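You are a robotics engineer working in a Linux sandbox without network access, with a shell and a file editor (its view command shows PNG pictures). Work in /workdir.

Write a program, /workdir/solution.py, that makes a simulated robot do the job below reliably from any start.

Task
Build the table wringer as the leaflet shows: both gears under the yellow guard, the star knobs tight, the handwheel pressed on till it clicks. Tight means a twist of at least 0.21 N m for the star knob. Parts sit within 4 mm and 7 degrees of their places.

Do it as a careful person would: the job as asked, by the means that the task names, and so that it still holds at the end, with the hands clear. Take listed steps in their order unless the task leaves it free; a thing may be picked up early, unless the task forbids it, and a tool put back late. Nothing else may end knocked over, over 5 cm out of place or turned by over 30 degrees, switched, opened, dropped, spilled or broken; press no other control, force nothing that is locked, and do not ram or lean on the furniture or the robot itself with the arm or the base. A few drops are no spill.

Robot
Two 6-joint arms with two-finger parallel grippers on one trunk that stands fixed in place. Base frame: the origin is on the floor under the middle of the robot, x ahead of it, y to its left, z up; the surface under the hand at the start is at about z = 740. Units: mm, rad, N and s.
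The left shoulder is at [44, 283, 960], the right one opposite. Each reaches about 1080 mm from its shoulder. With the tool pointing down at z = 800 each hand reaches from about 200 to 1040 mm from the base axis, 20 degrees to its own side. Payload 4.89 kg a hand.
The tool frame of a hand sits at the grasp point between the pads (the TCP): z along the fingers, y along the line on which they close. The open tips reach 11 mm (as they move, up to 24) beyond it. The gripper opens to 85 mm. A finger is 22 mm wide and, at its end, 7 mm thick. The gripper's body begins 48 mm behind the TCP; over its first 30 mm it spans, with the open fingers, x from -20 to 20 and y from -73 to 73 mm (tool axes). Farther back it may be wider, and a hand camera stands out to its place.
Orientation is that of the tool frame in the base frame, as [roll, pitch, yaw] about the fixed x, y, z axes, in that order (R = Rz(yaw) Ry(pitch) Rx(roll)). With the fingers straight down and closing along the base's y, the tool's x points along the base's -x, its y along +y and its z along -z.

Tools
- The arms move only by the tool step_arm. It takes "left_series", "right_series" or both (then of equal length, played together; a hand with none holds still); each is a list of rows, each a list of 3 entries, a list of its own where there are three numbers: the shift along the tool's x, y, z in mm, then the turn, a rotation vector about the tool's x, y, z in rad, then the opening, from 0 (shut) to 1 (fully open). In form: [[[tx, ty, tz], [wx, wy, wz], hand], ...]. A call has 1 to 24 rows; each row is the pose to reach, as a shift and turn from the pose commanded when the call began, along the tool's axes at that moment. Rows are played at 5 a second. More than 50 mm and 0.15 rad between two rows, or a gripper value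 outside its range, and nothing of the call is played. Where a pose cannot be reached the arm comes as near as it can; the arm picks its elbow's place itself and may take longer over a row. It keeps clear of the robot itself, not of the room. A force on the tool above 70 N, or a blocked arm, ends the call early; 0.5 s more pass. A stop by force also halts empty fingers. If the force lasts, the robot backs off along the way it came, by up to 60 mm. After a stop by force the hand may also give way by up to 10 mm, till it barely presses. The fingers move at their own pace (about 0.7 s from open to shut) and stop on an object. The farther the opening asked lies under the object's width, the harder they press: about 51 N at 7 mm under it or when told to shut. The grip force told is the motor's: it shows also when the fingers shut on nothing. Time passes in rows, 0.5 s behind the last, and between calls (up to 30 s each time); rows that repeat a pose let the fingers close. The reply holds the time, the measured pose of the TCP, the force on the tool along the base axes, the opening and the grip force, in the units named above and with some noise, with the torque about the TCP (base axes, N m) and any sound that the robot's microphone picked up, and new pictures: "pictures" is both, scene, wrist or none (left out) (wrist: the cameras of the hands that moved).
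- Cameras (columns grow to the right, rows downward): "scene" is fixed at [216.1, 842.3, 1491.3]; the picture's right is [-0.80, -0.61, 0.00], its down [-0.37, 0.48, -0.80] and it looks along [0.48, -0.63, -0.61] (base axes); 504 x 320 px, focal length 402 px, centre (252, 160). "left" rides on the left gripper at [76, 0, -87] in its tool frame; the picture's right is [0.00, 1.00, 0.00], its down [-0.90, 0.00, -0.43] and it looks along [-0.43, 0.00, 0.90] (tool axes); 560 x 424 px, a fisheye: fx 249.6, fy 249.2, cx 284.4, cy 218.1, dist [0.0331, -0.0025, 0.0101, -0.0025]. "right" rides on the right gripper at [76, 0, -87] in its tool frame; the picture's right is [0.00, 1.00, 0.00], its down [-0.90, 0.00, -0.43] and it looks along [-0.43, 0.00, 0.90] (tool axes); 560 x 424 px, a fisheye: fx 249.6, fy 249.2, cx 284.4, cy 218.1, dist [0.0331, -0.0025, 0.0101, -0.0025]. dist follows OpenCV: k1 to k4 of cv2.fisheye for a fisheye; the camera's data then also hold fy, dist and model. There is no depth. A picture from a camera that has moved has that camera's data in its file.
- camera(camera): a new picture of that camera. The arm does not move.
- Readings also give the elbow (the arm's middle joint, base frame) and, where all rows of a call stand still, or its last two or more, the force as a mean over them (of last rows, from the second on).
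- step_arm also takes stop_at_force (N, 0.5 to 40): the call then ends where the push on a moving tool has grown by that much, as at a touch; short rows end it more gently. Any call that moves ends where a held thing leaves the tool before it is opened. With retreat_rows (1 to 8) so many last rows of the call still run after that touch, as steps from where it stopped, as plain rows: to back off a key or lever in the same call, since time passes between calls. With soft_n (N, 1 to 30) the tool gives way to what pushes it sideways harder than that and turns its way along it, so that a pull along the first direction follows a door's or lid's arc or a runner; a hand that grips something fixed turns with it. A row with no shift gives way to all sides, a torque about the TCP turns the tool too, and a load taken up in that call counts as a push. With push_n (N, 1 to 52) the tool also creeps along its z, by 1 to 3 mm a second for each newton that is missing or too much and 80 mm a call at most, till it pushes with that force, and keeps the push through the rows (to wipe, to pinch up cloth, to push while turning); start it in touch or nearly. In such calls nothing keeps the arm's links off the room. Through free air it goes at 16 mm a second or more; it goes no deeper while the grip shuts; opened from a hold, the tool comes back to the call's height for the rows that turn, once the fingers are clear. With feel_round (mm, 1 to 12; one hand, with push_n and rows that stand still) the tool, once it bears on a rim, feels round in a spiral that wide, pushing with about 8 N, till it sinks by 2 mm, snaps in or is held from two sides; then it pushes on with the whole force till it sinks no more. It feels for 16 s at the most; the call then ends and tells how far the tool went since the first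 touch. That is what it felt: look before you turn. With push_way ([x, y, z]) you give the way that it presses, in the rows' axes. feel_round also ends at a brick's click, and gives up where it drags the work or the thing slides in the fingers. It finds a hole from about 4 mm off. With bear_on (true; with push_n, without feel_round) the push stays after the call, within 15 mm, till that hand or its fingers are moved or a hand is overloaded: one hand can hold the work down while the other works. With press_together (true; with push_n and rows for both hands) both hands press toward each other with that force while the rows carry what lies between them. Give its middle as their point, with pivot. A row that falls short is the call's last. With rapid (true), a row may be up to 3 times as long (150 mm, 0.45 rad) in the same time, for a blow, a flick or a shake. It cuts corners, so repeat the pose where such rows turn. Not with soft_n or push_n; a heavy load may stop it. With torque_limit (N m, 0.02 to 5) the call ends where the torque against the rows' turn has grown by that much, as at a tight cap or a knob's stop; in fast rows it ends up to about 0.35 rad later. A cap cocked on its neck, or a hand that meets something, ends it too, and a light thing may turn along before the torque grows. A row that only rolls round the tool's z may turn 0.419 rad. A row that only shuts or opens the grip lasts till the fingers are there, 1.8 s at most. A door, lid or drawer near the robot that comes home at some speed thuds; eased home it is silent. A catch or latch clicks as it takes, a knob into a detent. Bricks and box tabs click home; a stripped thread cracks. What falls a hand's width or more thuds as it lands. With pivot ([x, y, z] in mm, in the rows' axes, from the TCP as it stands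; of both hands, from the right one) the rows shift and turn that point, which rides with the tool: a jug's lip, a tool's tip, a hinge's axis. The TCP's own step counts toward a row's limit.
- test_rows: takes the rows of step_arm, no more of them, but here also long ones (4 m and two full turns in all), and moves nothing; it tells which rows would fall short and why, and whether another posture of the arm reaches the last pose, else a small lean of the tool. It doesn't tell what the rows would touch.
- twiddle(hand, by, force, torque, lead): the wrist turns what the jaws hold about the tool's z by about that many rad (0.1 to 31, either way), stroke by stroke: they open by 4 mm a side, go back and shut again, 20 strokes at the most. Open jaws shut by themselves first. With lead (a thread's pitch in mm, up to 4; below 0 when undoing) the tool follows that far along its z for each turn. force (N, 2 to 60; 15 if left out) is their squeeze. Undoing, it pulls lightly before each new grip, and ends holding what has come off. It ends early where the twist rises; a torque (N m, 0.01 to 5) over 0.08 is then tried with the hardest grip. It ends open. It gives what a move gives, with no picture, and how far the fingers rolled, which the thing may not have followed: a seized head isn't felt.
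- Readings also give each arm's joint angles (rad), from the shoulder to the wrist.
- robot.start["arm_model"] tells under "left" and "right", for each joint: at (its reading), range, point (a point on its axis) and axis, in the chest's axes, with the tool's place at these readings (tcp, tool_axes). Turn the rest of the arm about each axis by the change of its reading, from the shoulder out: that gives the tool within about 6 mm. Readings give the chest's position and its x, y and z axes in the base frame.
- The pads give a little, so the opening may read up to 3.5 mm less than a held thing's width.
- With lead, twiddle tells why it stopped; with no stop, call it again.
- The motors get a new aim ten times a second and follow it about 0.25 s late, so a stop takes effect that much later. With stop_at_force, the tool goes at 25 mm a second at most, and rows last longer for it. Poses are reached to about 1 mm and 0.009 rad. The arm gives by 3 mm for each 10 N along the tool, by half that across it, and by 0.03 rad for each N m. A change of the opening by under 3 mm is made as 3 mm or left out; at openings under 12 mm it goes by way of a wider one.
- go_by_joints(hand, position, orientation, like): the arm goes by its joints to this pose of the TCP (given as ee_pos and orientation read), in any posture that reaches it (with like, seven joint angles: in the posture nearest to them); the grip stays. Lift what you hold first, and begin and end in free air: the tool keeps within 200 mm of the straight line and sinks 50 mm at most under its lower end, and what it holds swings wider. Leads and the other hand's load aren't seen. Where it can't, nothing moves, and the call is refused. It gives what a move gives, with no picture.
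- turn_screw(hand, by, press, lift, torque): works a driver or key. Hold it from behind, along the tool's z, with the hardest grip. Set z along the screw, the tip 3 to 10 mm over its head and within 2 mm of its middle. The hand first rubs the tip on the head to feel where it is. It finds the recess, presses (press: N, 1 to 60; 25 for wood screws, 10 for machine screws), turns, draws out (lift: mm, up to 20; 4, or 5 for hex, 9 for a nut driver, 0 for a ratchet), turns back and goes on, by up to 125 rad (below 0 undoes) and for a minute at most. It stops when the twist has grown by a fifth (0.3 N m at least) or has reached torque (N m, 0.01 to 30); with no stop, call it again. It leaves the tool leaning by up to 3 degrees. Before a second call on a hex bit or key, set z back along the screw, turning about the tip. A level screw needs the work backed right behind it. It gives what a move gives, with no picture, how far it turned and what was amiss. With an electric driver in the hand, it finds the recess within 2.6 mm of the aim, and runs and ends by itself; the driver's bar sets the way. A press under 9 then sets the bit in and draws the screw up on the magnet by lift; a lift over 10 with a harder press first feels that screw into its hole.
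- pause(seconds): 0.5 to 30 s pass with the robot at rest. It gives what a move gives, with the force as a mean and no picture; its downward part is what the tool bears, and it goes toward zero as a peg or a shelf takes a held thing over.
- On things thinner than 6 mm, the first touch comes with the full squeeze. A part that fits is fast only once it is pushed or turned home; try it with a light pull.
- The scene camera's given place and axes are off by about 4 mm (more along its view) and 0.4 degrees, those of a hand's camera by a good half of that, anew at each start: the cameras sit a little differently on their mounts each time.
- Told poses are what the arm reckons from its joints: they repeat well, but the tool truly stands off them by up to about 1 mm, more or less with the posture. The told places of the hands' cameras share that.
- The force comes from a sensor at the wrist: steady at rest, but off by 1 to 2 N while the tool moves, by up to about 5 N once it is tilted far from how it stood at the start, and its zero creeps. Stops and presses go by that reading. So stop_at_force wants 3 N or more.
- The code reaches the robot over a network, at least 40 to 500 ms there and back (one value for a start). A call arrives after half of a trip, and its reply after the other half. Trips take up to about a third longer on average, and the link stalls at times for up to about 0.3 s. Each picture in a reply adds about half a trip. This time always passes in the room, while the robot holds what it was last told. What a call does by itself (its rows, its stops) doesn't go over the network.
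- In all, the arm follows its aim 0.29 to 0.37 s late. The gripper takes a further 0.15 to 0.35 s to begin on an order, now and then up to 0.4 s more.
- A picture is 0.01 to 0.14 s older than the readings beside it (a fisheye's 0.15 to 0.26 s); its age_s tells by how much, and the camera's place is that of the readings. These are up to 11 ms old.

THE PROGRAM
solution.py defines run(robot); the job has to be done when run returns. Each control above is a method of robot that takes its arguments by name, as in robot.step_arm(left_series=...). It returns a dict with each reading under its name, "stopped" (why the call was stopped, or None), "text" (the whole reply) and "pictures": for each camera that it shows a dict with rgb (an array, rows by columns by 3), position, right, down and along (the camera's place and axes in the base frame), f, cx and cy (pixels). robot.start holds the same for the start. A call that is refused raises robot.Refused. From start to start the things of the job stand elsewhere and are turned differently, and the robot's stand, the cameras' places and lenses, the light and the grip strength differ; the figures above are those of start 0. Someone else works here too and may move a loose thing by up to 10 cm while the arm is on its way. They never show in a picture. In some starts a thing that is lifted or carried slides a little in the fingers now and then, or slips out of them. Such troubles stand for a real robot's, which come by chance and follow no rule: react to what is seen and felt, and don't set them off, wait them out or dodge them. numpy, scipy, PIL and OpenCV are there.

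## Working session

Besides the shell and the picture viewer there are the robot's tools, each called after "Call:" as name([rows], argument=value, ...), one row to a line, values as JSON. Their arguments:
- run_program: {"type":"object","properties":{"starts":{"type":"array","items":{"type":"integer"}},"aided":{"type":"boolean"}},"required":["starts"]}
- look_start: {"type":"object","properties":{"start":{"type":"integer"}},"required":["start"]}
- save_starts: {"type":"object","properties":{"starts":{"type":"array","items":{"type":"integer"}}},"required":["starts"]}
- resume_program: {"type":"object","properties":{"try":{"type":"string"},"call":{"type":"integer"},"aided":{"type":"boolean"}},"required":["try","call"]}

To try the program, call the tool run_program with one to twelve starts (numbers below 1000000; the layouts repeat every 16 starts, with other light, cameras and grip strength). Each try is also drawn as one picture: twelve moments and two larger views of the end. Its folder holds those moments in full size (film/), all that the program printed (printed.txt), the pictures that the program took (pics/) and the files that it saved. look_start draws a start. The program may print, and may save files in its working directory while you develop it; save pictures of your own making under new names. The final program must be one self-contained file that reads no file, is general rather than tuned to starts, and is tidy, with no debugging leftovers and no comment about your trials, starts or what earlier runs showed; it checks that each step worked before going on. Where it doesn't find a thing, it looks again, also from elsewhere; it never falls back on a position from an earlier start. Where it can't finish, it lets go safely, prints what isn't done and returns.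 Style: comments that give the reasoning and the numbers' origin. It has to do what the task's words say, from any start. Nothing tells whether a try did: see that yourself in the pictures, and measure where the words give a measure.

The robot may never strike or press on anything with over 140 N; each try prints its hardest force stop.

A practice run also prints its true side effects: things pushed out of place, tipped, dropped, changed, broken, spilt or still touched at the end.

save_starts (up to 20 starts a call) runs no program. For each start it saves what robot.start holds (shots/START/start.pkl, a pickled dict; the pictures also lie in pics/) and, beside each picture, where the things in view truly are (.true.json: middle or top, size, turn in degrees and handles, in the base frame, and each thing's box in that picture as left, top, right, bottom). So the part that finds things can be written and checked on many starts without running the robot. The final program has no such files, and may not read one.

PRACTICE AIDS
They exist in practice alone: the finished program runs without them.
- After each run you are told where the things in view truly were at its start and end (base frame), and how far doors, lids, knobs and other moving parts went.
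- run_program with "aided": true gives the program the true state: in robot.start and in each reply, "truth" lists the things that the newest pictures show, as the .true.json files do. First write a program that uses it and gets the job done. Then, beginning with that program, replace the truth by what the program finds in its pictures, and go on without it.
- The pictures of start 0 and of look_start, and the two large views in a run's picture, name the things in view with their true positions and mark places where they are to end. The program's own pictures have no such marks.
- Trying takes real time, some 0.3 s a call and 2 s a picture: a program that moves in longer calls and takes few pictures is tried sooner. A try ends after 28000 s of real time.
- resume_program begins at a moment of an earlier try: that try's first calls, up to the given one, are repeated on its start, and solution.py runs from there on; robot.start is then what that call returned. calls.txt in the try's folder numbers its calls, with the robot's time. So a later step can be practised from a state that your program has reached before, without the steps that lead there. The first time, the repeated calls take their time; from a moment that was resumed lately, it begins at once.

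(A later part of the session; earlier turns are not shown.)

```bash
cd /workdir; ls; ls dev dev/src; wc -l dev/src/*; cat dev/build.sh; cat dev/src/10_base.py dev/src/20_shapes.py
```

```text
__pycache__
dev
pics
runs
shots
solution.py
start0
view
dev:
build.sh
dbg.py
e1.py
e2.py
eng.py
fr.pkl
geo.py
lay.py
lib.py
models.py
sheet.py
show.py
show2.py
src
t1.py
t2.py
t3.py
t4.py
t5.py
t6.py
t7.py
t8.py
t9.py
views.txt
views_survey13.txt
xlib.py

dev/src:
10_base.py
20_shapes.py
30_hand.py
40_view.py
50_arm.py
60_parts.py
70_room.py
   84 dev/src/10_base.py
  196 dev/src/20_shapes.py
   43 dev/src/30_hand.py
  151 dev/src/40_view.py
  145 dev/src/50_arm.py
  104 dev/src/60_parts.py
  147 dev/src/70_room.py
  870 total
#!/bin/bash
# usage: build.sh [extra files...]  -> /workdir/solution.py and dev/lib.py
cd /workdir/dev; cat src/*.py > lib.py; cat src/*.py "$@" > ../solution.py; python -m py_compile ../solution.py && wc -l ../solution.py
"""Builds the table wringer in the order of its leaflet.

Every part has a small solid model.  The hand cameras find a part by its colour
and then fit the model's edges to the picture; the same models keep the arms
clear of things when grips and paths are chosen.  Lengths are mm, angles rad,
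poses 4 x 4 matrices in the base frame.
"""
import collections
import functools
import itertools

import cv2
import numpy as np
from scipy.spatial.transform import Rotation

TABLE = 740.0  # height of the table top, from the robot's description
X, Y, Z = np.eye(3)
DEG = np.pi / 180


class Trouble(Exception):
    """A step did not work; it may be tried again."""


# ---------------------------------------------------------------- poses

def shift(*way):
    """A pure shift, given as one vector or as three numbers."""
    pose = np.eye(4)
    pose[:3, 3] = np.ravel(way)
    return pose


def turn(vector):
    """A pure turn, given as a rotation vector."""
    pose = np.eye(4)
    pose[:3, :3] = cv2.Rodrigues(np.array(vector, float))[0]
    return pose


def inv(pose):
    return np.linalg.inv(pose)


def carry(pose, points):
    """Points given in the frame of a pose, in the frame round it."""
    return points @ pose[:3, :3].T + pose[:3, 3]


def twist(pose):
    """A pose as six numbers: its shift and its rotation vector."""
    return np.r_[pose[:3, 3], Rotation.from_matrix(pose[:3, :3]).as_rotvec()]


def untwist(six):
    return shift(six[:3]) @ turn(six[3:])


def about(point, pose):
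    """The motion `pose`, with its turn taken about a point."""
    return shift(point) @ pose @ shift(-np.asarray(point))


def on_table(x, y, yaw, height=0.0):
    return shift(x, y, TABLE + height) @ turn(yaw * Z)


def yaw_of(pose):
    return np.arctan2(pose[1, 0], pose[0, 0])


def norm(vectors):
    return np.linalg.norm(vectors, axis=-1)


def between(start, end, step=20.0, angle=0.1):
    """Poses along the straight way from one pose to another, the first left out."""
    way = twist(inv(start) @ end)
    count = int(max(1, np.ceil(norm(way[:3]) / step), np.ceil(norm(way[3:]) / angle)))
    return np.array([start @ untwist(way * (i + 1) / count) for i in range(count)])


DOWN = turn(np.pi * Y)  # the tool pointing down, its camera toward the robot


# ---------------------------------------------------------------- solid models

class Prism:
    """An outline drawn out along an axis.

    A solid one must be convex; it hides what lies behind it and is an obstacle.
    The others only add lines to look for: all edges ("lines") or those of one
    end ("low", "high"), as for the mouth of a hole.
    """

    def __init__(self, outline, low, high, axis="z", role="solid"):
        outline = np.array(outline, float)
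        after = np.roll(outline, -1, 0)
        if np.sum(outline[:, 0] * after[:, 1] - outline[:, 1] * after[:, 0]) < 0:
            outline = outline[::-1]
        n = len(outline)
        corners = np.vstack([np.c_[outline, np.full(n, end)] for end in (low, high)])
        sides = np.roll(outline, -1, 0) - outline
        normals = np.c_[sides[:, 1], -sides[:, 0], np.zeros(n)] / norm(sides)[:, None]
        self.offsets = np.r_[np.sum(normals * corners[:n], 1), -low, high]
        order = [0, 1, 2] if axis == "z" else [2, 0, 1]
        self.corners = corners[:, order]
        self.normals = np.vstack([normals, -Z, Z])[:, order]
        self.role = role
        self.edges = []  # two corners and the two faces that meet there
        for i in range(n):
            j = (i + 1) % n
            if role == "low":
                self.edges.append((i, j, n, n))
            elif role == "high":
                self.edges.append((n + i, n + j, n + 1, n + 1))
            else:
                self.edges += [(i, j, i, n), (n + i, n + j, i, n + 1), (j, n + j, i, j)]


def box(xs, ys, zs):
    return Prism([(xs[0], ys[0]), (xs[1], ys[0]), (xs[1], ys[1]), (xs[0], ys[1])], *zs)


def span(half, middle=0.0):
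    return middle - half, middle + half


def rod(radius, ends, at=(0, 0), axis="z", role="solid"):
    n = 16 if radius < 7 else 32
    angles = np.arange(n) * 2 * np.pi / n
    return Prism(np.c_[np.cos(angles), np.sin(angles)] * radius + at, *ends, axis, role)


class Shape:
    """A set of prisms, with points along the edges that a camera can see."""

    def __init__(self, prisms, step=2.0):
        self.solids = [p for p in prisms if p.role == "solid"]
        self.boxes = np.array([(p.corners.min(0), p.corners.max(0)) for p in self.solids])
        self.low, self.high = self.boxes[:, 0].min(0), self.boxes[:, 1].max(0)
        self.middle, self.size = (self.low + self.high) / 2, self.high - self.low
        rows = []
        for prism in prisms:
            for i, j, a, b in prism.edges:
                way = prism.corners[j] - prism.corners[i]
                count = max(1, round(norm(way) / step))
                rows += [(prism.corners[i] + way * (k + 0.5) / count, way / norm(way),
                          prism.normals[a], prism.normals[b],
                          [prism.role != "solid"] * 3) for k in range(count)]
        points, along, first, second, drawn = np.array(rows, float).transpose(1, 0, 2)
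        crease = (np.sum(first * second, 1) < 0.85) | np.all(first == second, 1)
        # Where prisms join, an edge lies buried (solid all round it) or in a flat face (half).
        across = np.cross(along, first)
        solid = sum(self.holds(points + 0.3 * (np.cos(a) * first + np.sin(a) * across)).astype(int)
                    for a in (np.arange(8) + 0.5) * np.pi / 4)
        real = (drawn[:, 0] > 0) | ((solid < 8) & ~(crease & (solid == 4)))
        self.points, self.along, self.first, self.second, self.crease = (
            a[real] for a in (points, along, first, second, crease))

    def holds(self, points):
        return np.any([np.all(points @ p.normals.T < p.offsets, 1) for p in self.solids], 0)

    def hides(self, points, eye):
        """Which of the sight lines from the eye to the points pass through a solid."""
        hidden = np.zeros(len(points), bool)
        for prism in self.solids:
            inner = prism.offsets - 0.15  # so that a solid does not hide its own surface
            a, b = points @ prism.normals.T - inner, prism.normals @ eye - inner
            cut = a / np.where(a == b, 1e-9, a - b)
            enters = np.where((a > 0) & (b <= 0), cut, 0).max(1)
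            leaves = np.where((a <= 0) & (b > 0), cut, 1).min(1)
            hidden |= ~np.any((a > 0) & (b > 0), 1) & (enters < leaves)
        return hidden

    def outline(self, eye):
        """Indices of the edge points seen from the eye: creases and the rims of round faces."""
        sight = eye - self.points
        a, b = np.sum(sight * self.first, 1) > 0, np.sum(sight * self.second, 1) > 0
        seen = np.flatnonzero(np.where(self.crease, a | b, a != b))
        return seen[~self.hides(self.points[seen], eye)]

    def balls(self):
        """Balls (x, y, z, radius) that together cover the shape's bounding box."""
        counts = np.ceil(self.size / 20).astype(int)
        cell = self.size / counts
        middles = self.low + (np.array(list(np.ndindex(*counts))) + 0.5) * cell
        return np.c_[middles, np.full(len(middles), norm(cell) / 2)]


# The sizes below were measured on the parts by fitting such models to close pictures.
# The frame's origin is on the table midway between the posts; +x is the handwheel's end.
BOTH = (-1, 1)
POST_X, STUD_Y, POST_TOP, STUD_TOP = 115.0, 21.4, 150.0, 175.0
LEG_X, LEG_Y, LEG_TOP = 80.0, 63.0, 72.0
BASE_TOP, SILL = 13.0, 36.0


def frame_shape():
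    prisms = [box((-164.5, 134.5), span(79.3), (0, BASE_TOP)),
              box((-157.5, -154.1), span(31.3), (BASE_TOP, 45.4))]  # the pocket's end wall
    for s in BOTH:
        x = s * POST_X
        prisms += [box(span(6.8, x), span(13.2), (BASE_TOP, SILL)),
                   box((-154.1, -122.3), span(1.7, s * 29.6), (BASE_TOP, 45.4))]
        for t in BOTH:
            threaded = s != t
            prisms += [box(span(6.8, x), span(7.8, t * 21), (BASE_TOP, POST_TOP - 0.5)),
                       rod(3, (POST_TOP - 0.5, STUD_TOP if threaded else 165.5), (x, t * STUD_Y)),
                       Prism([(t * 28.8, BASE_TOP), (t * 54.7, BASE_TOP), (t * 28.8, 59)],
                             *span(3.9, x), "x"),  # gusset
                       rod(6.4, (BASE_TOP, LEG_TOP), (s * LEG_X, t * LEG_Y)),
                       rod(2.45, (LEG_TOP, 83.3), (s * LEG_X, t * LEG_Y))]
    return Shape(prisms)


def bronze_shape():
    prisms = [box(span(8), span(12.3), (0, 12)), box(span(7), span(12.3), (12, 16))]
    for s in BOTH:
        prisms += [box(span(2, s * 10), span(17.7), (0, 12)),
                   Prism([(s * 12.3, 16), (s * 6, 16), (s * 12.3, 20)], *span(7), "x")]
    return Shape(prisms, 1.0)


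def black_shape():
    prisms = [box(span(8), span(12.4), (6, 19)), rod(3.9, (19, 28.5))]
    for s in BOTH:
        prisms += [box(span(2, s * 10), span(17.7), (8, 19)),
                   Prism([(s * 12.4, 6), (s * 6, 6), (s * 12.4, 0)], *span(7), "x")]
    return Shape(prisms, 1.0)


def spring_shape():
    return Shape([rod(8.5, (0, 19.5)), rod(4.5, (0, 19.5), role="high")], 1.0)


def knob_shape():
    angles = np.arange(48) * np.pi / 24
    radii = 14.8 + 1.55 * np.cos(6 * angles)
    core = rod(13, (0, 18.6))
    core.edges = []
    return Shape([Prism(np.c_[np.cos(angles), np.sin(angles)] * radii[:, None], 0, 18.7,
                        role="lines"), core, rod(3, (0, 18.7), role="high")], 1.0)


def roller_shape(shaft):
    """Along x, about its axis: body, collars, journals, neck, gear, and the wheel's shaft."""
    steps = [(18, span(100)), (14.3, span(107.3)), (12.4, span(122)), (4.5, (-133.5, -122)),
             (17.4, (-145, -133.5))] + [(7.5, (122, 133)), (4.3, (133, 150))] * shaft
    return Shape([rod(radius, ends, axis="x") for radius, ends in steps])


def guard_shape():
    """Open below and toward +x."""
    return Shape([box((-12, -10), span(26), (0, 87)), box(span(12), span(26), (87, 89))]
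                 + [box((-10, 12), span(1, s * 25), (0, 87)) for s in BOTH])


def pan_shape():
    return Shape([box(span(95), span(28), (0, 1.5))]
                 + [box(span(95), span(0.75, s * 27.25), (1.5, 16)) for s in BOTH]
                 + [box(span(0.75, s * 94.25), span(26.5), (1.5, 16)) for s in BOTH])


def plate_shape(length, width, height, holes):
    return Shape([box(span(length / 2), span(width / 2), (0, height))]
                 + [rod(3.5, (0, height), at, role=end) for at in holes for end in ("low", "high")])


def wheel_shape():
    """About its axis x; the hub stands out toward -x.  The handle may be anywhere round it."""
    disc = rod(44, span(6.6), axis="x")
    disc.edges = []
    return Shape([rod(44.4, span(6.7), axis="x", role="lines"), disc,
                  rod(35, span(6.7), axis="x", role="low"),
                  rod(35, span(6.7), axis="x", role="high"),
                  rod(12.5, (-14.9, 6.4), axis="x"),
                  rod(5.8, (-14.9, 6.4), axis="x", role="low")])
```

```bash
cd /workdir; cat dev/src/30_hand.py dev/src/40_view.py dev/src/50_arm.py
```

```text
# ---------------------------------------------------------------- the hand's own shape

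FULL_OPENING = 85.0
CAMERA_AT = np.array([76.0, 0.0, -87.0])  # in the tool frame, from the robot's description


def tip_reach(opening):
    """How far the tips stand beyond the TCP: the pads swing on 57 mm links (11 to 24 mm)."""
    return np.sqrt(57.15 ** 2 - (opening / 2 - 5.1) ** 2) - 32.4


def finger_links(opening):
    """The links of the +y finger: both ends (y, z), half thickness and half width along x.

    Measured in pictures that one hand took of the other.
    """
    y, z = opening / 2, tip_reach(opening)
    openings = [0, 24, 60, 85]
    outer = (np.interp(opening, openings, [55, 60, 63, 65]),
             np.interp(opening, openings, [-63, -71, -80, -87]))
    return [((y + 6.3, z - 6.3), (y + 6.3, z - 38), 6.3, 11),
            ((y + 7.5, z - 45), (13, -78), 7, 19.5),
            ((y + 7.5, z - 45), (y + 25, z - 50), 7, 14),
            ((y + 25, z - 50), outer, 7.5, 14),
            (outer, (33, -85), 8, 8)]


@functools.lru_cache(None)
def hand_balls(opening):
    """Balls (x, y, z, radius) in the tool frame that cover fingers, body and camera."""
    balls = []
    for a, b, radius, width in finger_links(opening):
        count = int(norm(np.subtract(a, b)) / 13) + 2
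        for (y, z), s, t in itertools.product(np.linspace(a, b, count), BOTH, BOTH):
            balls.append((s * (width - radius), t * y, z, radius))
    for s, t in itertools.product(BOTH, BOTH):
        balls += [(s * 9, t * 11, -59, 11), (s * 7, t * 28, -84, 14),  # palm
                  (s * 16, t * 16, -116, 17), (-45, s * 6, -101 + t * 9, 13)]  # body, clamp
    balls += [(80, s * 6, -101, 20) for s in BOTH] + [(52, 0, -118, 13)]  # camera on its arm
    balls += [(0, 0, z, 41) for z in range(-140, -280, -27)]
    return np.unique(np.array(balls, float), axis=0)


# ---------------------------------------------------------------- pictures

class View:
    """One picture of a hand's fisheye camera, with what is needed to measure in it."""

    def __init__(self, picture, arm):
        self.arm, self.rgb = arm, np.asarray(picture["rgb"])
        self.told = np.eye(4)
        u, _, v = np.linalg.svd(np.array([picture[k] for k in ("right", "down", "along")]).T)
        self.told[:3, :3], self.told[:3, 3] = u @ v, picture["position"]
        self.tool, self.opening = arm.pose, arm.opening
        self.focal = np.array([picture["f"], picture["fy"]])
        self.centre = np.array([picture["cx"], picture["cy"]])
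        self.bend = np.r_[np.array(picture["dist"])[::-1], 1]
        self.smooth = cv2.GaussianBlur(self.rgb.astype(np.float32), (0, 0), 0.7)

    @property
    def pose(self):
        return self.told @ self.arm.mount

    @property
    def eye(self):
        return self.pose[:3, 3]

    def pixels(self, points):
        seen = carry(inv(self.pose), points)
        off = norm(seen[..., :2]) + 1e-9
        angle = np.minimum(np.arctan2(off, seen[..., 2]), 1.5)  # the lens ends well before
        bent = angle * np.polyval(self.bend, angle ** 2)
        return self.centre + self.focal * seen[..., :2] * (bent / off)[..., None]

    def clear(self):
        """Mask of the pixels that show the room: inside the lens circle and off the fingers."""
        mask = np.zeros(self.rgb.shape[:2], np.uint8)
        cv2.circle(mask, tuple(self.centre.astype(int).tolist()), int(self.focal[0] * 1.1), 1, -1)
        mask[:4] = mask[-4:] = mask[:, :4] = mask[:, -4:] = 0
        palm = ((0, -60), (0, -90), 14, 20)
        for (a, b, radius, width), s in itertools.product(
                finger_links(self.opening) + [palm, ((15, -62), (30, -90), 13, 20)], BOTH):
            ends = np.linspace(a, b, 4)
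            for pair in zip(ends, ends[1:]):
                corners = np.array([(i * width, s * (y + j * radius), z + k * radius)
                                    for y, z in pair for i in BOTH for j in BOTH for k in BOTH])
                hull = cv2.convexHull(self.pixels(carry(self.tool, corners)).astype(np.int32))
                cv2.fillConvexPoly(mask, hull, 0)
        return cv2.erode(mask, np.ones((5, 5), np.uint8)).astype(np.float32)

    def shows(self, points):
        return sample(self.clear, self.pixels(points)) > 0.99

    def edges_near(self, pixels, normals, reach):
        """Offset along each normal of the likeliest edge within reach, and its contrast."""
        steps = np.arange(-reach - 1, reach + 1.01, 0.5)
        lines = pixels[:, None] + steps[None, :, None] * normals[:, None]
        aside = (normals[:, ::-1] * [1, -1])[:, None]
        colours = sum(sample(self.smooth, lines + k * aside, cv2.INTER_CUBIC) for k in (-1, 0, 1))
        change = (colours[:, 2:] - colours[:, :-2]) / 3
        grey = change.mean(2, keepdims=True)
        # A change of hue counts more than one of brightness, which shadows make too.
        contrast = np.sqrt(grey[..., 0] ** 2 + 3 * np.sum((change - grey) ** 2, 2))
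        before, at, after = contrast[:, :-2], contrast[:, 1:-1], contrast[:, 2:]
        steps = steps[2:-2]
        merit = (np.sqrt(np.minimum(at, 40)) * np.exp(-0.85 * (steps / reach) ** 2)
                 * ((at >= after) & (at > before)))
        best = np.arange(len(pixels)), merit.argmax(1)
        before, at, after = before[best], at[best], after[best]
        fine = np.clip((before - after) / np.minimum(before - 2 * at + after, -1e-6), -1, 1)
        return steps[best[1]] + fine / 4, at * (merit[best] > 0)


def sample(image, pixels, how=cv2.INTER_LINEAR):
    """The image's values at an array of pixel places; zero outside it."""
    if not pixels.size:
        return np.zeros(pixels.shape[:-1] + image.shape[2:], np.float32)
    places = pixels.reshape(len(pixels), -1, 2).astype(np.float32)
    return cv2.remap(image, places, None, how).reshape(pixels.shape[:-1] + image.shape[2:])


def visible_edges(shape, pose, view, screens):
    """Indices of a shape's edge points that a view shows; screens are things that may hide them."""
    seen = shape.outline(carry(inv(pose), view.eye))
    points = carry(pose, shape.points[seen])
    keep = view.shows(points) & (points[:, 2] > TABLE + 0.5)  # shadows blur a foot's edge
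    for thing in screens:
        back = inv(thing.pose)
        keep[keep] = ~thing.shape.hides(carry(back, points[keep]), carry(back, view.eye))
    return seen[keep]


def edge_offsets(shape, pose, view, seen, reach):
    """For edge points: place, pixels to the picture's edge, weight, and pixels per mm of shift."""
    points = carry(pose, shape.points[seen])
    pixels = view.pixels(points)
    slopes = (view.pixels(points[:, None] + 0.1 * np.eye(3)) - pixels[:, None]) / 0.1
    along = np.einsum("ni,nij->nj", shape.along[seen] @ pose[:3, :3].T, slopes)
    length = norm(along) + 1e-9
    normals = along[:, ::-1] * [1, -1] / length[:, None]
    offsets, contrast = view.edges_near(pixels, normals, reach)
    # Faint edges count less, and so do points that crowd into the same pixel.
    share = np.minimum(1, length)
    return (points, offsets, share, np.clip((contrast - 2) / 15, 0, 1),
            np.einsum("nij,nj->ni", slopes, normals))


def fit(shape, pose, views, doubt, reaches=(6, 4, 2.5, 1.5), screens=(), axes=None, mount=False):
    """Moves a shape till its edges lie on those of the pictures.

    `doubt` is how far off the pose may be: three shifts and three turns, along and about
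    `axes` (else the base's axes through the shape).  With `mount`, the place of the
    camera on the hand is fitted too.  Gives the pose and the share of edges found.
    """
    if axes is None:
        axes = shift(carry(pose, shape.middle))
    mount_doubt = [2.5] * 3 + [0.005] * 3  # from the robot's description
    scale = np.r_[doubt, mount_doubt] if mount else np.array(doubt, float)
    moved, found = np.zeros(len(scale)), 0.0
    if mount:
        moved[6:] = twist(views[0].arm.mount) / scale[6:]
    start = inv(axes) @ pose
    for number, reach in enumerate(reaches):
        if number % 2 == 0:
            seen = [visible_edges(shape, pose, view, screens) for view in views]
        rows = []
        for view, indices in zip(views, seen):
            if len(indices) < 5:
                continue
            points, offsets, share, weight, pull = edge_offsets(shape, pose, view, indices, reach)
            columns = []
            for frame, sign in [(axes, 1), (view.pose, -1)][:1 + mount]:
                local = sign * pull @ frame[:3, :3]
                columns += [local, np.cross(carry(inv(frame), points), local)]
            rows.append(np.column_stack([offsets, share, weight] + columns))
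        if not rows:
            return pose, 0.0
        rows = np.vstack(rows)
        offsets, share, weight, slopes = rows[:, 0], rows[:, 1], rows[:, 2], rows[:, 3:] * scale
        step = np.zeros(len(scale))
        for _ in range(8):  # least squares, with less and less say for edges that do not fit
            miss = offsets - slopes @ step
            weighted = slopes.T * (0.5 * share * weight / (1 + (4 * miss / reach) ** 2))
            step = np.linalg.solve(weighted @ slopes + np.eye(len(scale)),
                                   weighted @ offsets - moved)
        moved += step
        pose = axes @ untwist(moved[:6] * scale[:6]) @ start
        if mount:
            views[0].arm.mount = untwist(moved[6:] * scale[6:])
        found = np.average(np.sqrt(weight) * (np.abs(miss) < 1), weights=share + 1e-9)
    return pose, found


# ---------------------------------------------------------------- one arm

class Arm:
    """Readings, kinematics and plain moves of one arm."""

    def __init__(self, robot, side):
        self.robot, self.side = robot, side
        self.mount = np.eye(4)  # correction to the camera's told place
        self.load, self.in_hand = None, None  # the part held, and its pose in the tool frame
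        self.read(robot.start)
        self.aim, self.asked = self.pose, FULL_OPENING  # what the arm was last told
        model = robot.start["arm_model"][side]
        points, axes = np.array(model["point"]), np.array(model["axis"])
        self.ranges = np.delete(model["range"], 2, 0)  # the third joint is a fixed one
        self.foot = robot.start["chest position"] + points[0] @ robot.start["chest axes"]
        self.sense = np.sign(axes[0, 2])  # the two arms mirror each other
        flat = points - np.outer(points @ axes[1], axes[1])
        self.upper, self.fore = norm(flat[3] - flat[1]), norm(flat[4] - flat[3])
        self.wrist = (points[6] - points[5]) @ axes[5] * -self.sense
        self.hand = (model["tcp"] - points[5]) @ np.array(model["tool_axes"][2])
        self.aside = (points[6] - points[0]) @ axes[1]

    def read(self, reply):
        self.pose = shift(reply[self.side + "_ee_pos"])
        self.pose[:3, :3] = Rotation.from_euler("xyz", reply[self.side + "_orientation"]).as_matrix()
        self.force = np.array(reply[self.side + "_contact_force"])
        self.opening = float(np.clip(reply[self.side + "_opening"], 0, FULL_OPENING))
        self.squeeze = reply[self.side + "_gripper_force"]
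        if self.load:
            self.load.pose = self.pose @ self.in_hand

    # The shoulder turns an upright plane in which upper arm, forearm and the first wrist
    # link move; the hand stands off that plane by `aside`.  So the joints have a closed form.

    def joints(self, poses):
        """Joint angles for tool poses, elbow up; NaN where the arm cannot take a pose."""
        across, along = poses[..., :3, 0], poses[..., :3, 2]
        centre = poses[..., :3, 3] - self.hand * along - self.foot
        with np.errstate(invalid="ignore"):
            heading = (np.arctan2(centre[..., 1], centre[..., 0])
                       - np.arcsin(self.aside / norm(centre[..., :2])))
            ahead, left = plane_axes(heading)
            pitch = np.arctan2(-np.sum(along * ahead, -1), -along[..., 2])
            link = ahead * np.cos(pitch)[..., None] - Z * np.sin(pitch)[..., None]
            end = centre - self.wrist * link
            out, up = np.sum(end * ahead, -1), end[..., 2]
            elbow = np.arccos((out ** 2 + up ** 2 - self.upper ** 2 - self.fore ** 2)
                              / (2 * self.upper * self.fore))
            lift = np.arctan2(out, up) - np.arctan2(self.fore * np.sin(elbow),
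                                                    self.upper + self.fore * np.cos(elbow))
            lean = np.arcsin(np.sum(along * left, -1))
            roll = np.arctan2(np.sum(across * np.cross(link, along), -1), -np.sum(across * link, -1))
            joints = np.stack([self.sense * heading, lift, elbow, lift + elbow - pitch,
                               np.pi / 2 - self.sense * lean, self.sense * roll], -1)
            # A lean of 90 degrees lines up two wrist joints, where the arm cannot steer.
            good = (np.all((joints > self.ranges[:, 0] + 0.05) & (joints < self.ranges[:, 1] - 0.05), -1)
                    & (np.abs(lean) < 70 * DEG))
        return np.where(good[..., None], joints, np.nan)

    def skeleton(self, joints):
        """Tool poses for rows of joint angles, and balls that cover the forearm and wrist."""
        q = joints.T[..., None]
        ahead, left = plane_axes(self.sense * joints[:, 0])
        pitch, lean, roll = q[1] + q[2] - q[3], self.sense * (np.pi / 2 - q[4]), self.sense * q[5]
        elbow = self.foot + self.upper * (np.sin(q[1]) * ahead + np.cos(q[1]) * Z)
        end = elbow + self.fore * (np.sin(q[1] + q[2]) * ahead + np.cos(q[1] + q[2]) * Z)
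        link = ahead * np.cos(pitch) - Z * np.sin(pitch)
        along = (-Z * np.cos(pitch) - ahead * np.sin(pitch)) * np.cos(lean) + left * np.sin(lean)
        across = -link * np.cos(roll) + np.cross(link, along) * np.sin(roll)
        corner = end + self.aside * left
        centre = corner + self.wrist * link
        poses = np.tile(np.eye(4), (len(joints), 1, 1))
        poses[:, :3] = np.stack([across, np.cross(along, across), along,
                                 centre + self.hand * along], -1)
        outward = -np.sign(self.aside) * left
        middles = np.concatenate([np.linspace(elbow, end, 10), np.linspace(end + 22 * outward, corner, 5),
                                  np.linspace(corner - 22 * link, centre, 4)]).transpose(1, 0, 2)
        return poses, np.dstack([middles, np.full(middles.shape[:2], 46.0)])  # the links' radius

    def balls(self, joints, opening, loaded=False):
        """Balls over arm and hand, and over what it holds if `loaded`, for rows of joint angles."""
        poses, links = self.skeleton(joints)
        riders = hand_balls(round(opening))
        if loaded and self.load:
            load = self.load.shape.balls
            riders = np.vstack([riders, np.c_[carry(self.in_hand, load[:, :3]), load[:, 3]]])
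        middles = riders[:, :3] @ poses[:, :3, :3].transpose(0, 2, 1) + poses[:, None, :3, 3]
        radii = np.broadcast_to(riders[:, 3], middles.shape[:2])
        return np.concatenate([np.dstack([middles, radii]), links], 1)

    def strain(self, poses):
        """How awkward poses are for the arm: 0 is easy, 1 poor, infinity out of reach."""
        joints = self.joints(poses)
        elbow, lean, roll = joints[..., 2], joints[..., 4] - np.pi / 2, joints[..., 5]
        strain = (np.maximum(0, (0.7 - elbow) / 0.4) ** 2  # a straight elbow leaves no room to adjust
                  + np.maximum(0, np.abs(lean) / 0.5 - 1) ** 2 / 2 + (roll / np.pi) ** 4)
        return np.where((elbow > 0.25) & (np.abs(roll) < 2.85), strain, np.inf)

    def rows(self, poses):
        """Rows for step_arm, which counts from the pose last commanded."""
        back = inv(self.aim)
        return [[six[:3].tolist(), six[3:].tolist(), self.asked / FULL_OPENING]
                for six in (twist(back @ pose) for pose in poses)]

    def after(self, reply, poses):
        """Takes in the reply to a move through poses; says whether it ran to its end."""
        self.read(reply)
        stopped = reply["stopped"] or ""
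        done = not stopped and not any("out of reach" in key for key in reply)
        if done:
            self.aim = poses[-1]
        elif "on the row's line" in stopped:  # a touch leaves the aim where the tool got to
            corners = [self.aim, *poses]
            line = np.vstack([between(a, b, 0.2) for a, b in zip(corners, corners[1:])])
            self.aim = line[norm(line[:, :3, 3] - self.pose[:3, 3]).argmin()]
        else:
            self.aim = self.pose
        return done

    def play(self, poses, **options):
        """Runs through poses, a row each; says whether the last was reached."""
        for first in range(0, len(poses), 20):  # 20 rows stay under a half turn
            batch = poses[first:first + 20]
            self.reply = self.robot.step_arm(**{self.side + "_series": self.rows(batch)}, **options)
            if not self.after(self.reply, batch):
                return False
        return True

    def line(self, pose, step=20.0, **options):
        return self.play(between(self.aim, pose, step), **options)

    def grip(self, opening):
        self.asked = float(np.clip(opening, 0, FULL_OPENING))
        self.play([self.aim])

    def look(self):
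        return View(self.robot.camera(camera=self.side)["pictures"][self.side], self)


def plane_axes(heading):
    """The level directions along and to the left of a heading."""
    cos, sin, zero = np.cos(heading), np.sin(heading), np.zeros_like(heading)
    return np.stack([cos, sin, zero], -1), np.stack([-sin, cos, zero], -1)
```

```bash
cd /workdir; cat dev/src/60_parts.py dev/src/70_room.py
```

```text
# ---------------------------------------------------------------- the parts

PLAY = 11.0  # by so much the fingers open beyond a part's width


class Grip:
    """A way to hold a part: the tool's pose in the part's frame, and what speaks against it."""

    def __init__(self, pose, width, cost, fits, skew):
        self.pose, self.width, self.cost = pose, width, cost
        self.fits = fits  # whether the part can go into the frame like this
        self.skew = skew  # the closing pads turn the part on the table by this much
        self.opening = width + PLAY + 30 * abs(np.sin(skew))


def grips(closing, middle, width, floor, leans=range(-60, 61, 10), cost=0.0, fits=True, skew=0.0):
    """Grips from above on two parallel faces, leaning about the line on which the pads close.

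    Such a lean leaves the pads flat on the faces, and adds up to 170 mm of reach.
    The tips go up to 11 mm past `middle`, but no corner of theirs below `floor`.
    """
    found = []
    for lean, side in itertools.product(np.array(leans) * DEG, BOTH):
        along = carry(turn(lean * closing), -Z)
        past = min(11, (middle[2] - floor - 11 * abs(np.sin(lean))) / np.cos(lean))
        pose = shift(middle + along * (past - tip_reach(width)))
        pose[:3, :3] = np.c_[np.cross(side * closing, along), side * closing, along]
        found.append(Grip(pose, width, cost + (lean / (45 * DEG)) ** 2, fits, skew))
    return found


def block_grips(height, floor):
    """A block goes in held by its flanges; the other grips only fetch it from awkward places."""
    middle, steep = (0, 0, height), [s * lean for s in BOTH for lean in (35, 42, 48, 54)]
    found = grips(X, middle, 24, floor) + grips(Y, middle, 35.4, 2.5, cost=0.5, fits=False)
    for skew in (-25, -13, 13, 25):
        for closing, width in (X, 24), (Y, 35.4):
            found += grips(closing, middle, width, 2.5, steep, 1 + abs(skew) / 25, False, skew * DEG)
    return found


class Kind:
    """What all parts of one sort share."""

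    def __init__(self, name, shape, colour, count, axis=Z, order=1, holds=(), rest=0.0):
        self.name, self.shape, self.colour, self.count = name, shape, colour, count
        self.holds = list(holds)
        self.rest = rest  # height of its origin over the table as it is laid out
        self.copies = np.array([turn(axis * 2 * np.pi * i / order) for i in range(order)])


ROUND = 24  # a round part is tried in steps of 15 degrees
FRAME = Kind("frame", frame_shape(), "green", 1)
BRONZE = Kind("bronze block", bronze_shape(), "bronze", 2, order=2, holds=block_grips(7, 2.5))
PAN = Kind("drip pan", pan_shape(), "steel", 1, order=2,
           holds=[grip for x in (0, -20, 20) for grip in grips(Y, (x, 0, 10), 56, 3, cost=abs(x) / 50)])
CREAM, BLUE = (Kind(colour + " roller", roller_shape(colour == "cream"), colour, 1, X, ROUND,
                    grips(Y, (0, 0, 0), 36, -9, [0]), rest=25.5) for colour in ("cream", "blue"))
BLACK = Kind("black block", black_shape(), "black", 2, order=2, holds=block_grips(14, 8.5))
SPRING = Kind("spring", spring_shape(), "red", 2, order=ROUND, holds=grips(Y, (0, 0, 12), 17, 4))
GUARD = Kind("guard", guard_shape(), "yellow", 1,
             holds=grips(Y, (-2, 0, 77), 52, 55)
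             + [grip for y in (-17, 17) for grip in grips(X, (0, y, 75), 24, 55, cost=1, fits=False)])
BAR = Kind("top bar", plate_shape(250.5, 57.5, 12, [(s * POST_X, t * STUD_Y) for s in BOTH for t in BOTH]),
           "green", 1, order=2,
           holds=[grip for x in (0, -20, 20) for grip in grips(Y, (x, 0, 7), 57.5, 2.5, cost=abs(x) / 25)])
KNOB = Kind("star knob", knob_shape(), "black", 2, order=6,  # 29.4 over two pairs of lobes
            holds=grips(Y, (0, 0, 11), 29.4, 4, [0]) + grips(Y, (0, 0, 11), 29.4, 4, fits=False))
BOARD = Kind("feed board", plate_shape(200, 58, 8, [(s * LEG_X, 0) for s in BOTH]), "wood", 2, order=2,
             holds=grips(Y, (0, 0, 4), 58, -0.5), rest=12.0)
WHEEL = Kind("handwheel", wheel_shape(), "red", 1, X, ROUND, grips(X, (0, 0, 36), 13.4, 25, [0]), rest=53.0)


class Thing:
    """Something that stands in the room."""

    def __init__(self, shape, pose):
        self.shape, self.pose = shape, pose

    @property
    def middle(self):
        return carry(self.pose, self.shape.middle)

    def gaps(self, balls):
        """Distance from each ball to the boxes round this thing's solids."""
        middles = carry(inv(self.pose), balls[..., :3])
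        gaps = box_distance(middles, self.shape.low, self.shape.high) - balls[..., 3]
        near = gaps < ROOMY
        boxes = self.shape.boxes
        gaps[near] = box_distance(middles[near][:, None], boxes[:, 0], boxes[:, 1]).min(1) - balls[near][:, 3]
        return gaps


class Part(Thing):
    def __init__(self, kind, pose):
        super().__init__(kind.shape, pose)
        self.kind = kind
        self.seat = None  # its pose in the frame, once it is built in


def box_distance(points, low, high):
    return norm(np.maximum(0, np.maximum(low - points, points - high)))


# ---------------------------------------------------------------- paths and grips

ROOMY = 25.0  # gap kept on the way from place to place
TIGHT = 5.0  # least gap at a grip: the models and the arm are each good to 1 or 2 mm
BACK_OFF = 65.0  # the empty hand comes and goes by this much along its fingers
LIFT = 40.0  # takes a part out of its stand and over its low neighbours

# Taking a part somewhere; `start` is its pose, turned by its symmetry to suit the grip.
Move = collections.namedtuple("Move", "cost arm grip start goal")


class Room:
    """The two arms and what stands on the table; plans moves that touch nothing."""

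    def __init__(self, robot):
        self.robot = robot
        self.arms = self.left, self.right = Arm(robot, "left"), Arm(robot, "right")
        self.things = []
        self.table_edge = 540.0

    def other(self, arm):
        return self.right if arm is self.left else self.left

    def gaps(self, arm, joints, opening, ignore=(), loaded=False, alone=False):
        """For rows of joint angles, the least gap between the arm and the rest."""
        balls = arm.balls(joints, opening, loaded)
        over = np.maximum(0, self.table_edge - balls[..., 0]), np.maximum(0, balls[..., 2] - TABLE)
        gaps = np.hypot(*over) - balls[..., 3] + 2
        for thing in self.things:
            if thing is not arm.load and thing not in ignore:
                gaps = np.minimum(gaps, thing.gaps(balls))
        gaps += 3 * (balls[..., 3] < 6.5)  # the pads' place is known best, and they have to come near
        if not alone:
            other = self.other(arm)
            theirs = other.balls(other.joints(other.pose)[None], other.opening)[0]
            for ball in theirs[theirs[:, 3] > 7]:
                gaps = np.minimum(gaps, norm(balls[..., :3] - ball[:3]) - balls[..., 3] - ball[3] - 15)
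        return gaps.min(1)

    def route(self, arm, goal):
        """Tool poses along a free way to the goal, or None.

        The joints move evenly, so the wrist never winds up.  Where something is in the way,
        the arm first lifts from the shoulder, which raises the hand without turning it.
        """
        ends = arm.joints(np.array([arm.aim, goal]))
        if np.isnan(ends).any():
            return None
        opening = max(arm.opening, arm.asked)
        end_gaps = self.gaps(arm, ends, opening, loaded=True)
        lever = np.array([900, 900, 650, 350, 300, 120])  # mm of travel for a radian of each joint
        lifts = sorted(itertools.product([0, 0.05, 0.1, 0.17, 0.26, 0.38], repeat=2), key=sum)
        for pair in lifts:
            high = ends - np.outer(pair, [0, 1, 0, 1, 0, 0])
            corners = [ends[0], high[0], high[1], ends[1]]
            joints = np.vstack([np.linspace(a, b, int(norm((b - a) * lever) / 15) + 2)
                                for a, b in zip(corners, corners[1:])])
            poses = arm.skeleton(joints)[0]
            # Near its ends the way may be as narrow as they are.
            away = norm(poses[:, None, :3, 3] - poses[[0, -1], :3, 3])
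            need = np.minimum(ROOMY, (end_gaps - 2 + 0.25 * np.maximum(0, away - 70)).min(1))
            if np.all(self.gaps(arm, joints, opening, loaded=True) >= need):
                return thinned(np.vstack([poses[:-1], [goal]]), 35 if arm.load else 45)
        return None

    def travel(self, arm, goal):
        way = self.route(arm, goal)
        if way is None:
            raise Trouble(f"no free way for the {arm.side} arm")
        if not arm.play(way):
            raise Trouble(f"the {arm.side} arm was stopped on its way: {arm.reply['stopped']}")

    def crowding(self, arm, tool, grip, rise, ignore):
        """Cost of gripping or letting go at a pose: loaded straight above it, empty behind it."""
        loaded = arm.joints(np.array([shift(Z * h) @ tool for h in np.linspace(0, rise, 2 + int(rise / 20))]))
        empty = arm.joints(np.array([tool @ shift(-Z * d) for d in np.linspace(0, BACK_OFF, 5)]))
        if not np.all(np.vstack([loaded, empty])[:, 2] > 0.2):  # a nearly straight elbow, or NaN
            return np.inf
        gap = min(self.gaps(arm, loaded, grip.width, ignore, alone=True).min(),
                  self.gaps(arm, empty, grip.opening, ignore, alone=True).min())
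        return np.inf if gap < TIGHT else 4 * max(0, 1 - gap / 15) ** 2

    def access(self, arm, part, grip, poses, prices, rise, limit=np.inf):
        """Of several poses of a part, the one that suits a grip best: its cost and the pose."""
        tools = poses @ grip.pose
        costs = arm.strain(tools) + 0.5 * (1 + tools[:, 2, 2]) + prices  # upright is easiest
        best = np.inf, None
        for i in np.argsort(costs)[:30]:  # gaps take long to work out, so the likeliest first
            if costs[i] >= min(best[0], limit):
                break
            cost = costs[i] + self.crowding(arm, tools[i], grip, rise, [part])
            if cost < best[0]:
                best = cost, poses[i]
        return best

    def choose(self, part, goals, prices, rise, arms=None, fitting=True):
        """The best Move that takes a part to one of the goals in one grip, or None."""
        best = None
        for grip in sorted(part.kind.holds, key=lambda grip: grip.cost):
            for arm in arms or self.arms:
                limit = (best.cost if best else np.inf) - grip.cost
                if fitting and not grip.fits:
                    continue
                starts = part.pose @ turn(grip.skew * Z) @ part.kind.copies
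                taking, start = self.access(arm, part, grip, starts, 0, LIFT, limit)
                if taking < limit:
                    leaving, goal = self.access(arm, part, grip, goals, prices, rise, limit - taking)
                    if taking + leaving < limit:
                        best = Move(grip.cost + taking + leaving, arm, grip, start, goal)
        return best

    def free_spots(self, part, keep_out=()):
        """Poses on the table where a part has room round it, and a price for how little."""
        spots = np.array([on_table(x, y, yaw) for x in np.arange(self.table_edge + 60, 940, 35)
                          for y in np.arange(-520, 521, 40) for yaw in np.arange(12) * 30 * DEG])
        own = part.shape.balls[part.shape.balls[:, 2] < 20]
        middles = own[:, :3] @ spots[:, :3, :3].transpose(0, 2, 1) + spots[:, None, :3, 3]
        balls = np.dstack([middles, np.broadcast_to(own[:, 3] + 15, middles.shape[:2])])
        gaps = (balls[..., 0] - balls[..., 3] - self.table_edge).min(1)
        for thing in [*self.things, *keep_out]:
            if thing is not part:
                gaps = np.minimum(gaps, thing.gaps(balls).min(1))
        prices = np.maximum(0, 1 - gaps / ROOMY) + norm(spots[:, :3, 3] - part.pose[:3, 3]) / 500
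        return spots[gaps > 0], prices[gaps > 0]

    def stopover(self, part, goals, prices, rise, arms=None):
        """A Move to a place on the table from where some arm can take the part to a goal."""
        spots, spot_prices = self.free_spots(part)
        onward = np.full(len(spots), np.inf)
        for arm, grip in itertools.product(arms or self.arms, part.kind.holds):
            if grip.fits and grip.cost < onward.min(initial=np.inf) + 2:
                leaving, _ = self.access(arm, part, grip, goals, prices, rise)
                onward = np.minimum(onward, grip.cost + leaving + arm.strain(spots @ grip.pose))
        return self.choose(part, spots, onward + spot_prices, LIFT, fitting=False)


def thinned(poses, step):
    """As few of the poses as keep the rows within step_arm's limits (50 mm, 0.15 rad)."""
    kept, last = [], poses[0]
    for pose, following in zip(poses, poses[1:]):
        way = twist(inv(last) @ following)
        if norm(way[:3]) > step or norm(way[3:]) > 0.135:
            kept += list(between(last, pose, step, 0.135))
            last = pose
    return np.array(kept + list(between(last, poses[-1], step, 0.135)))
```

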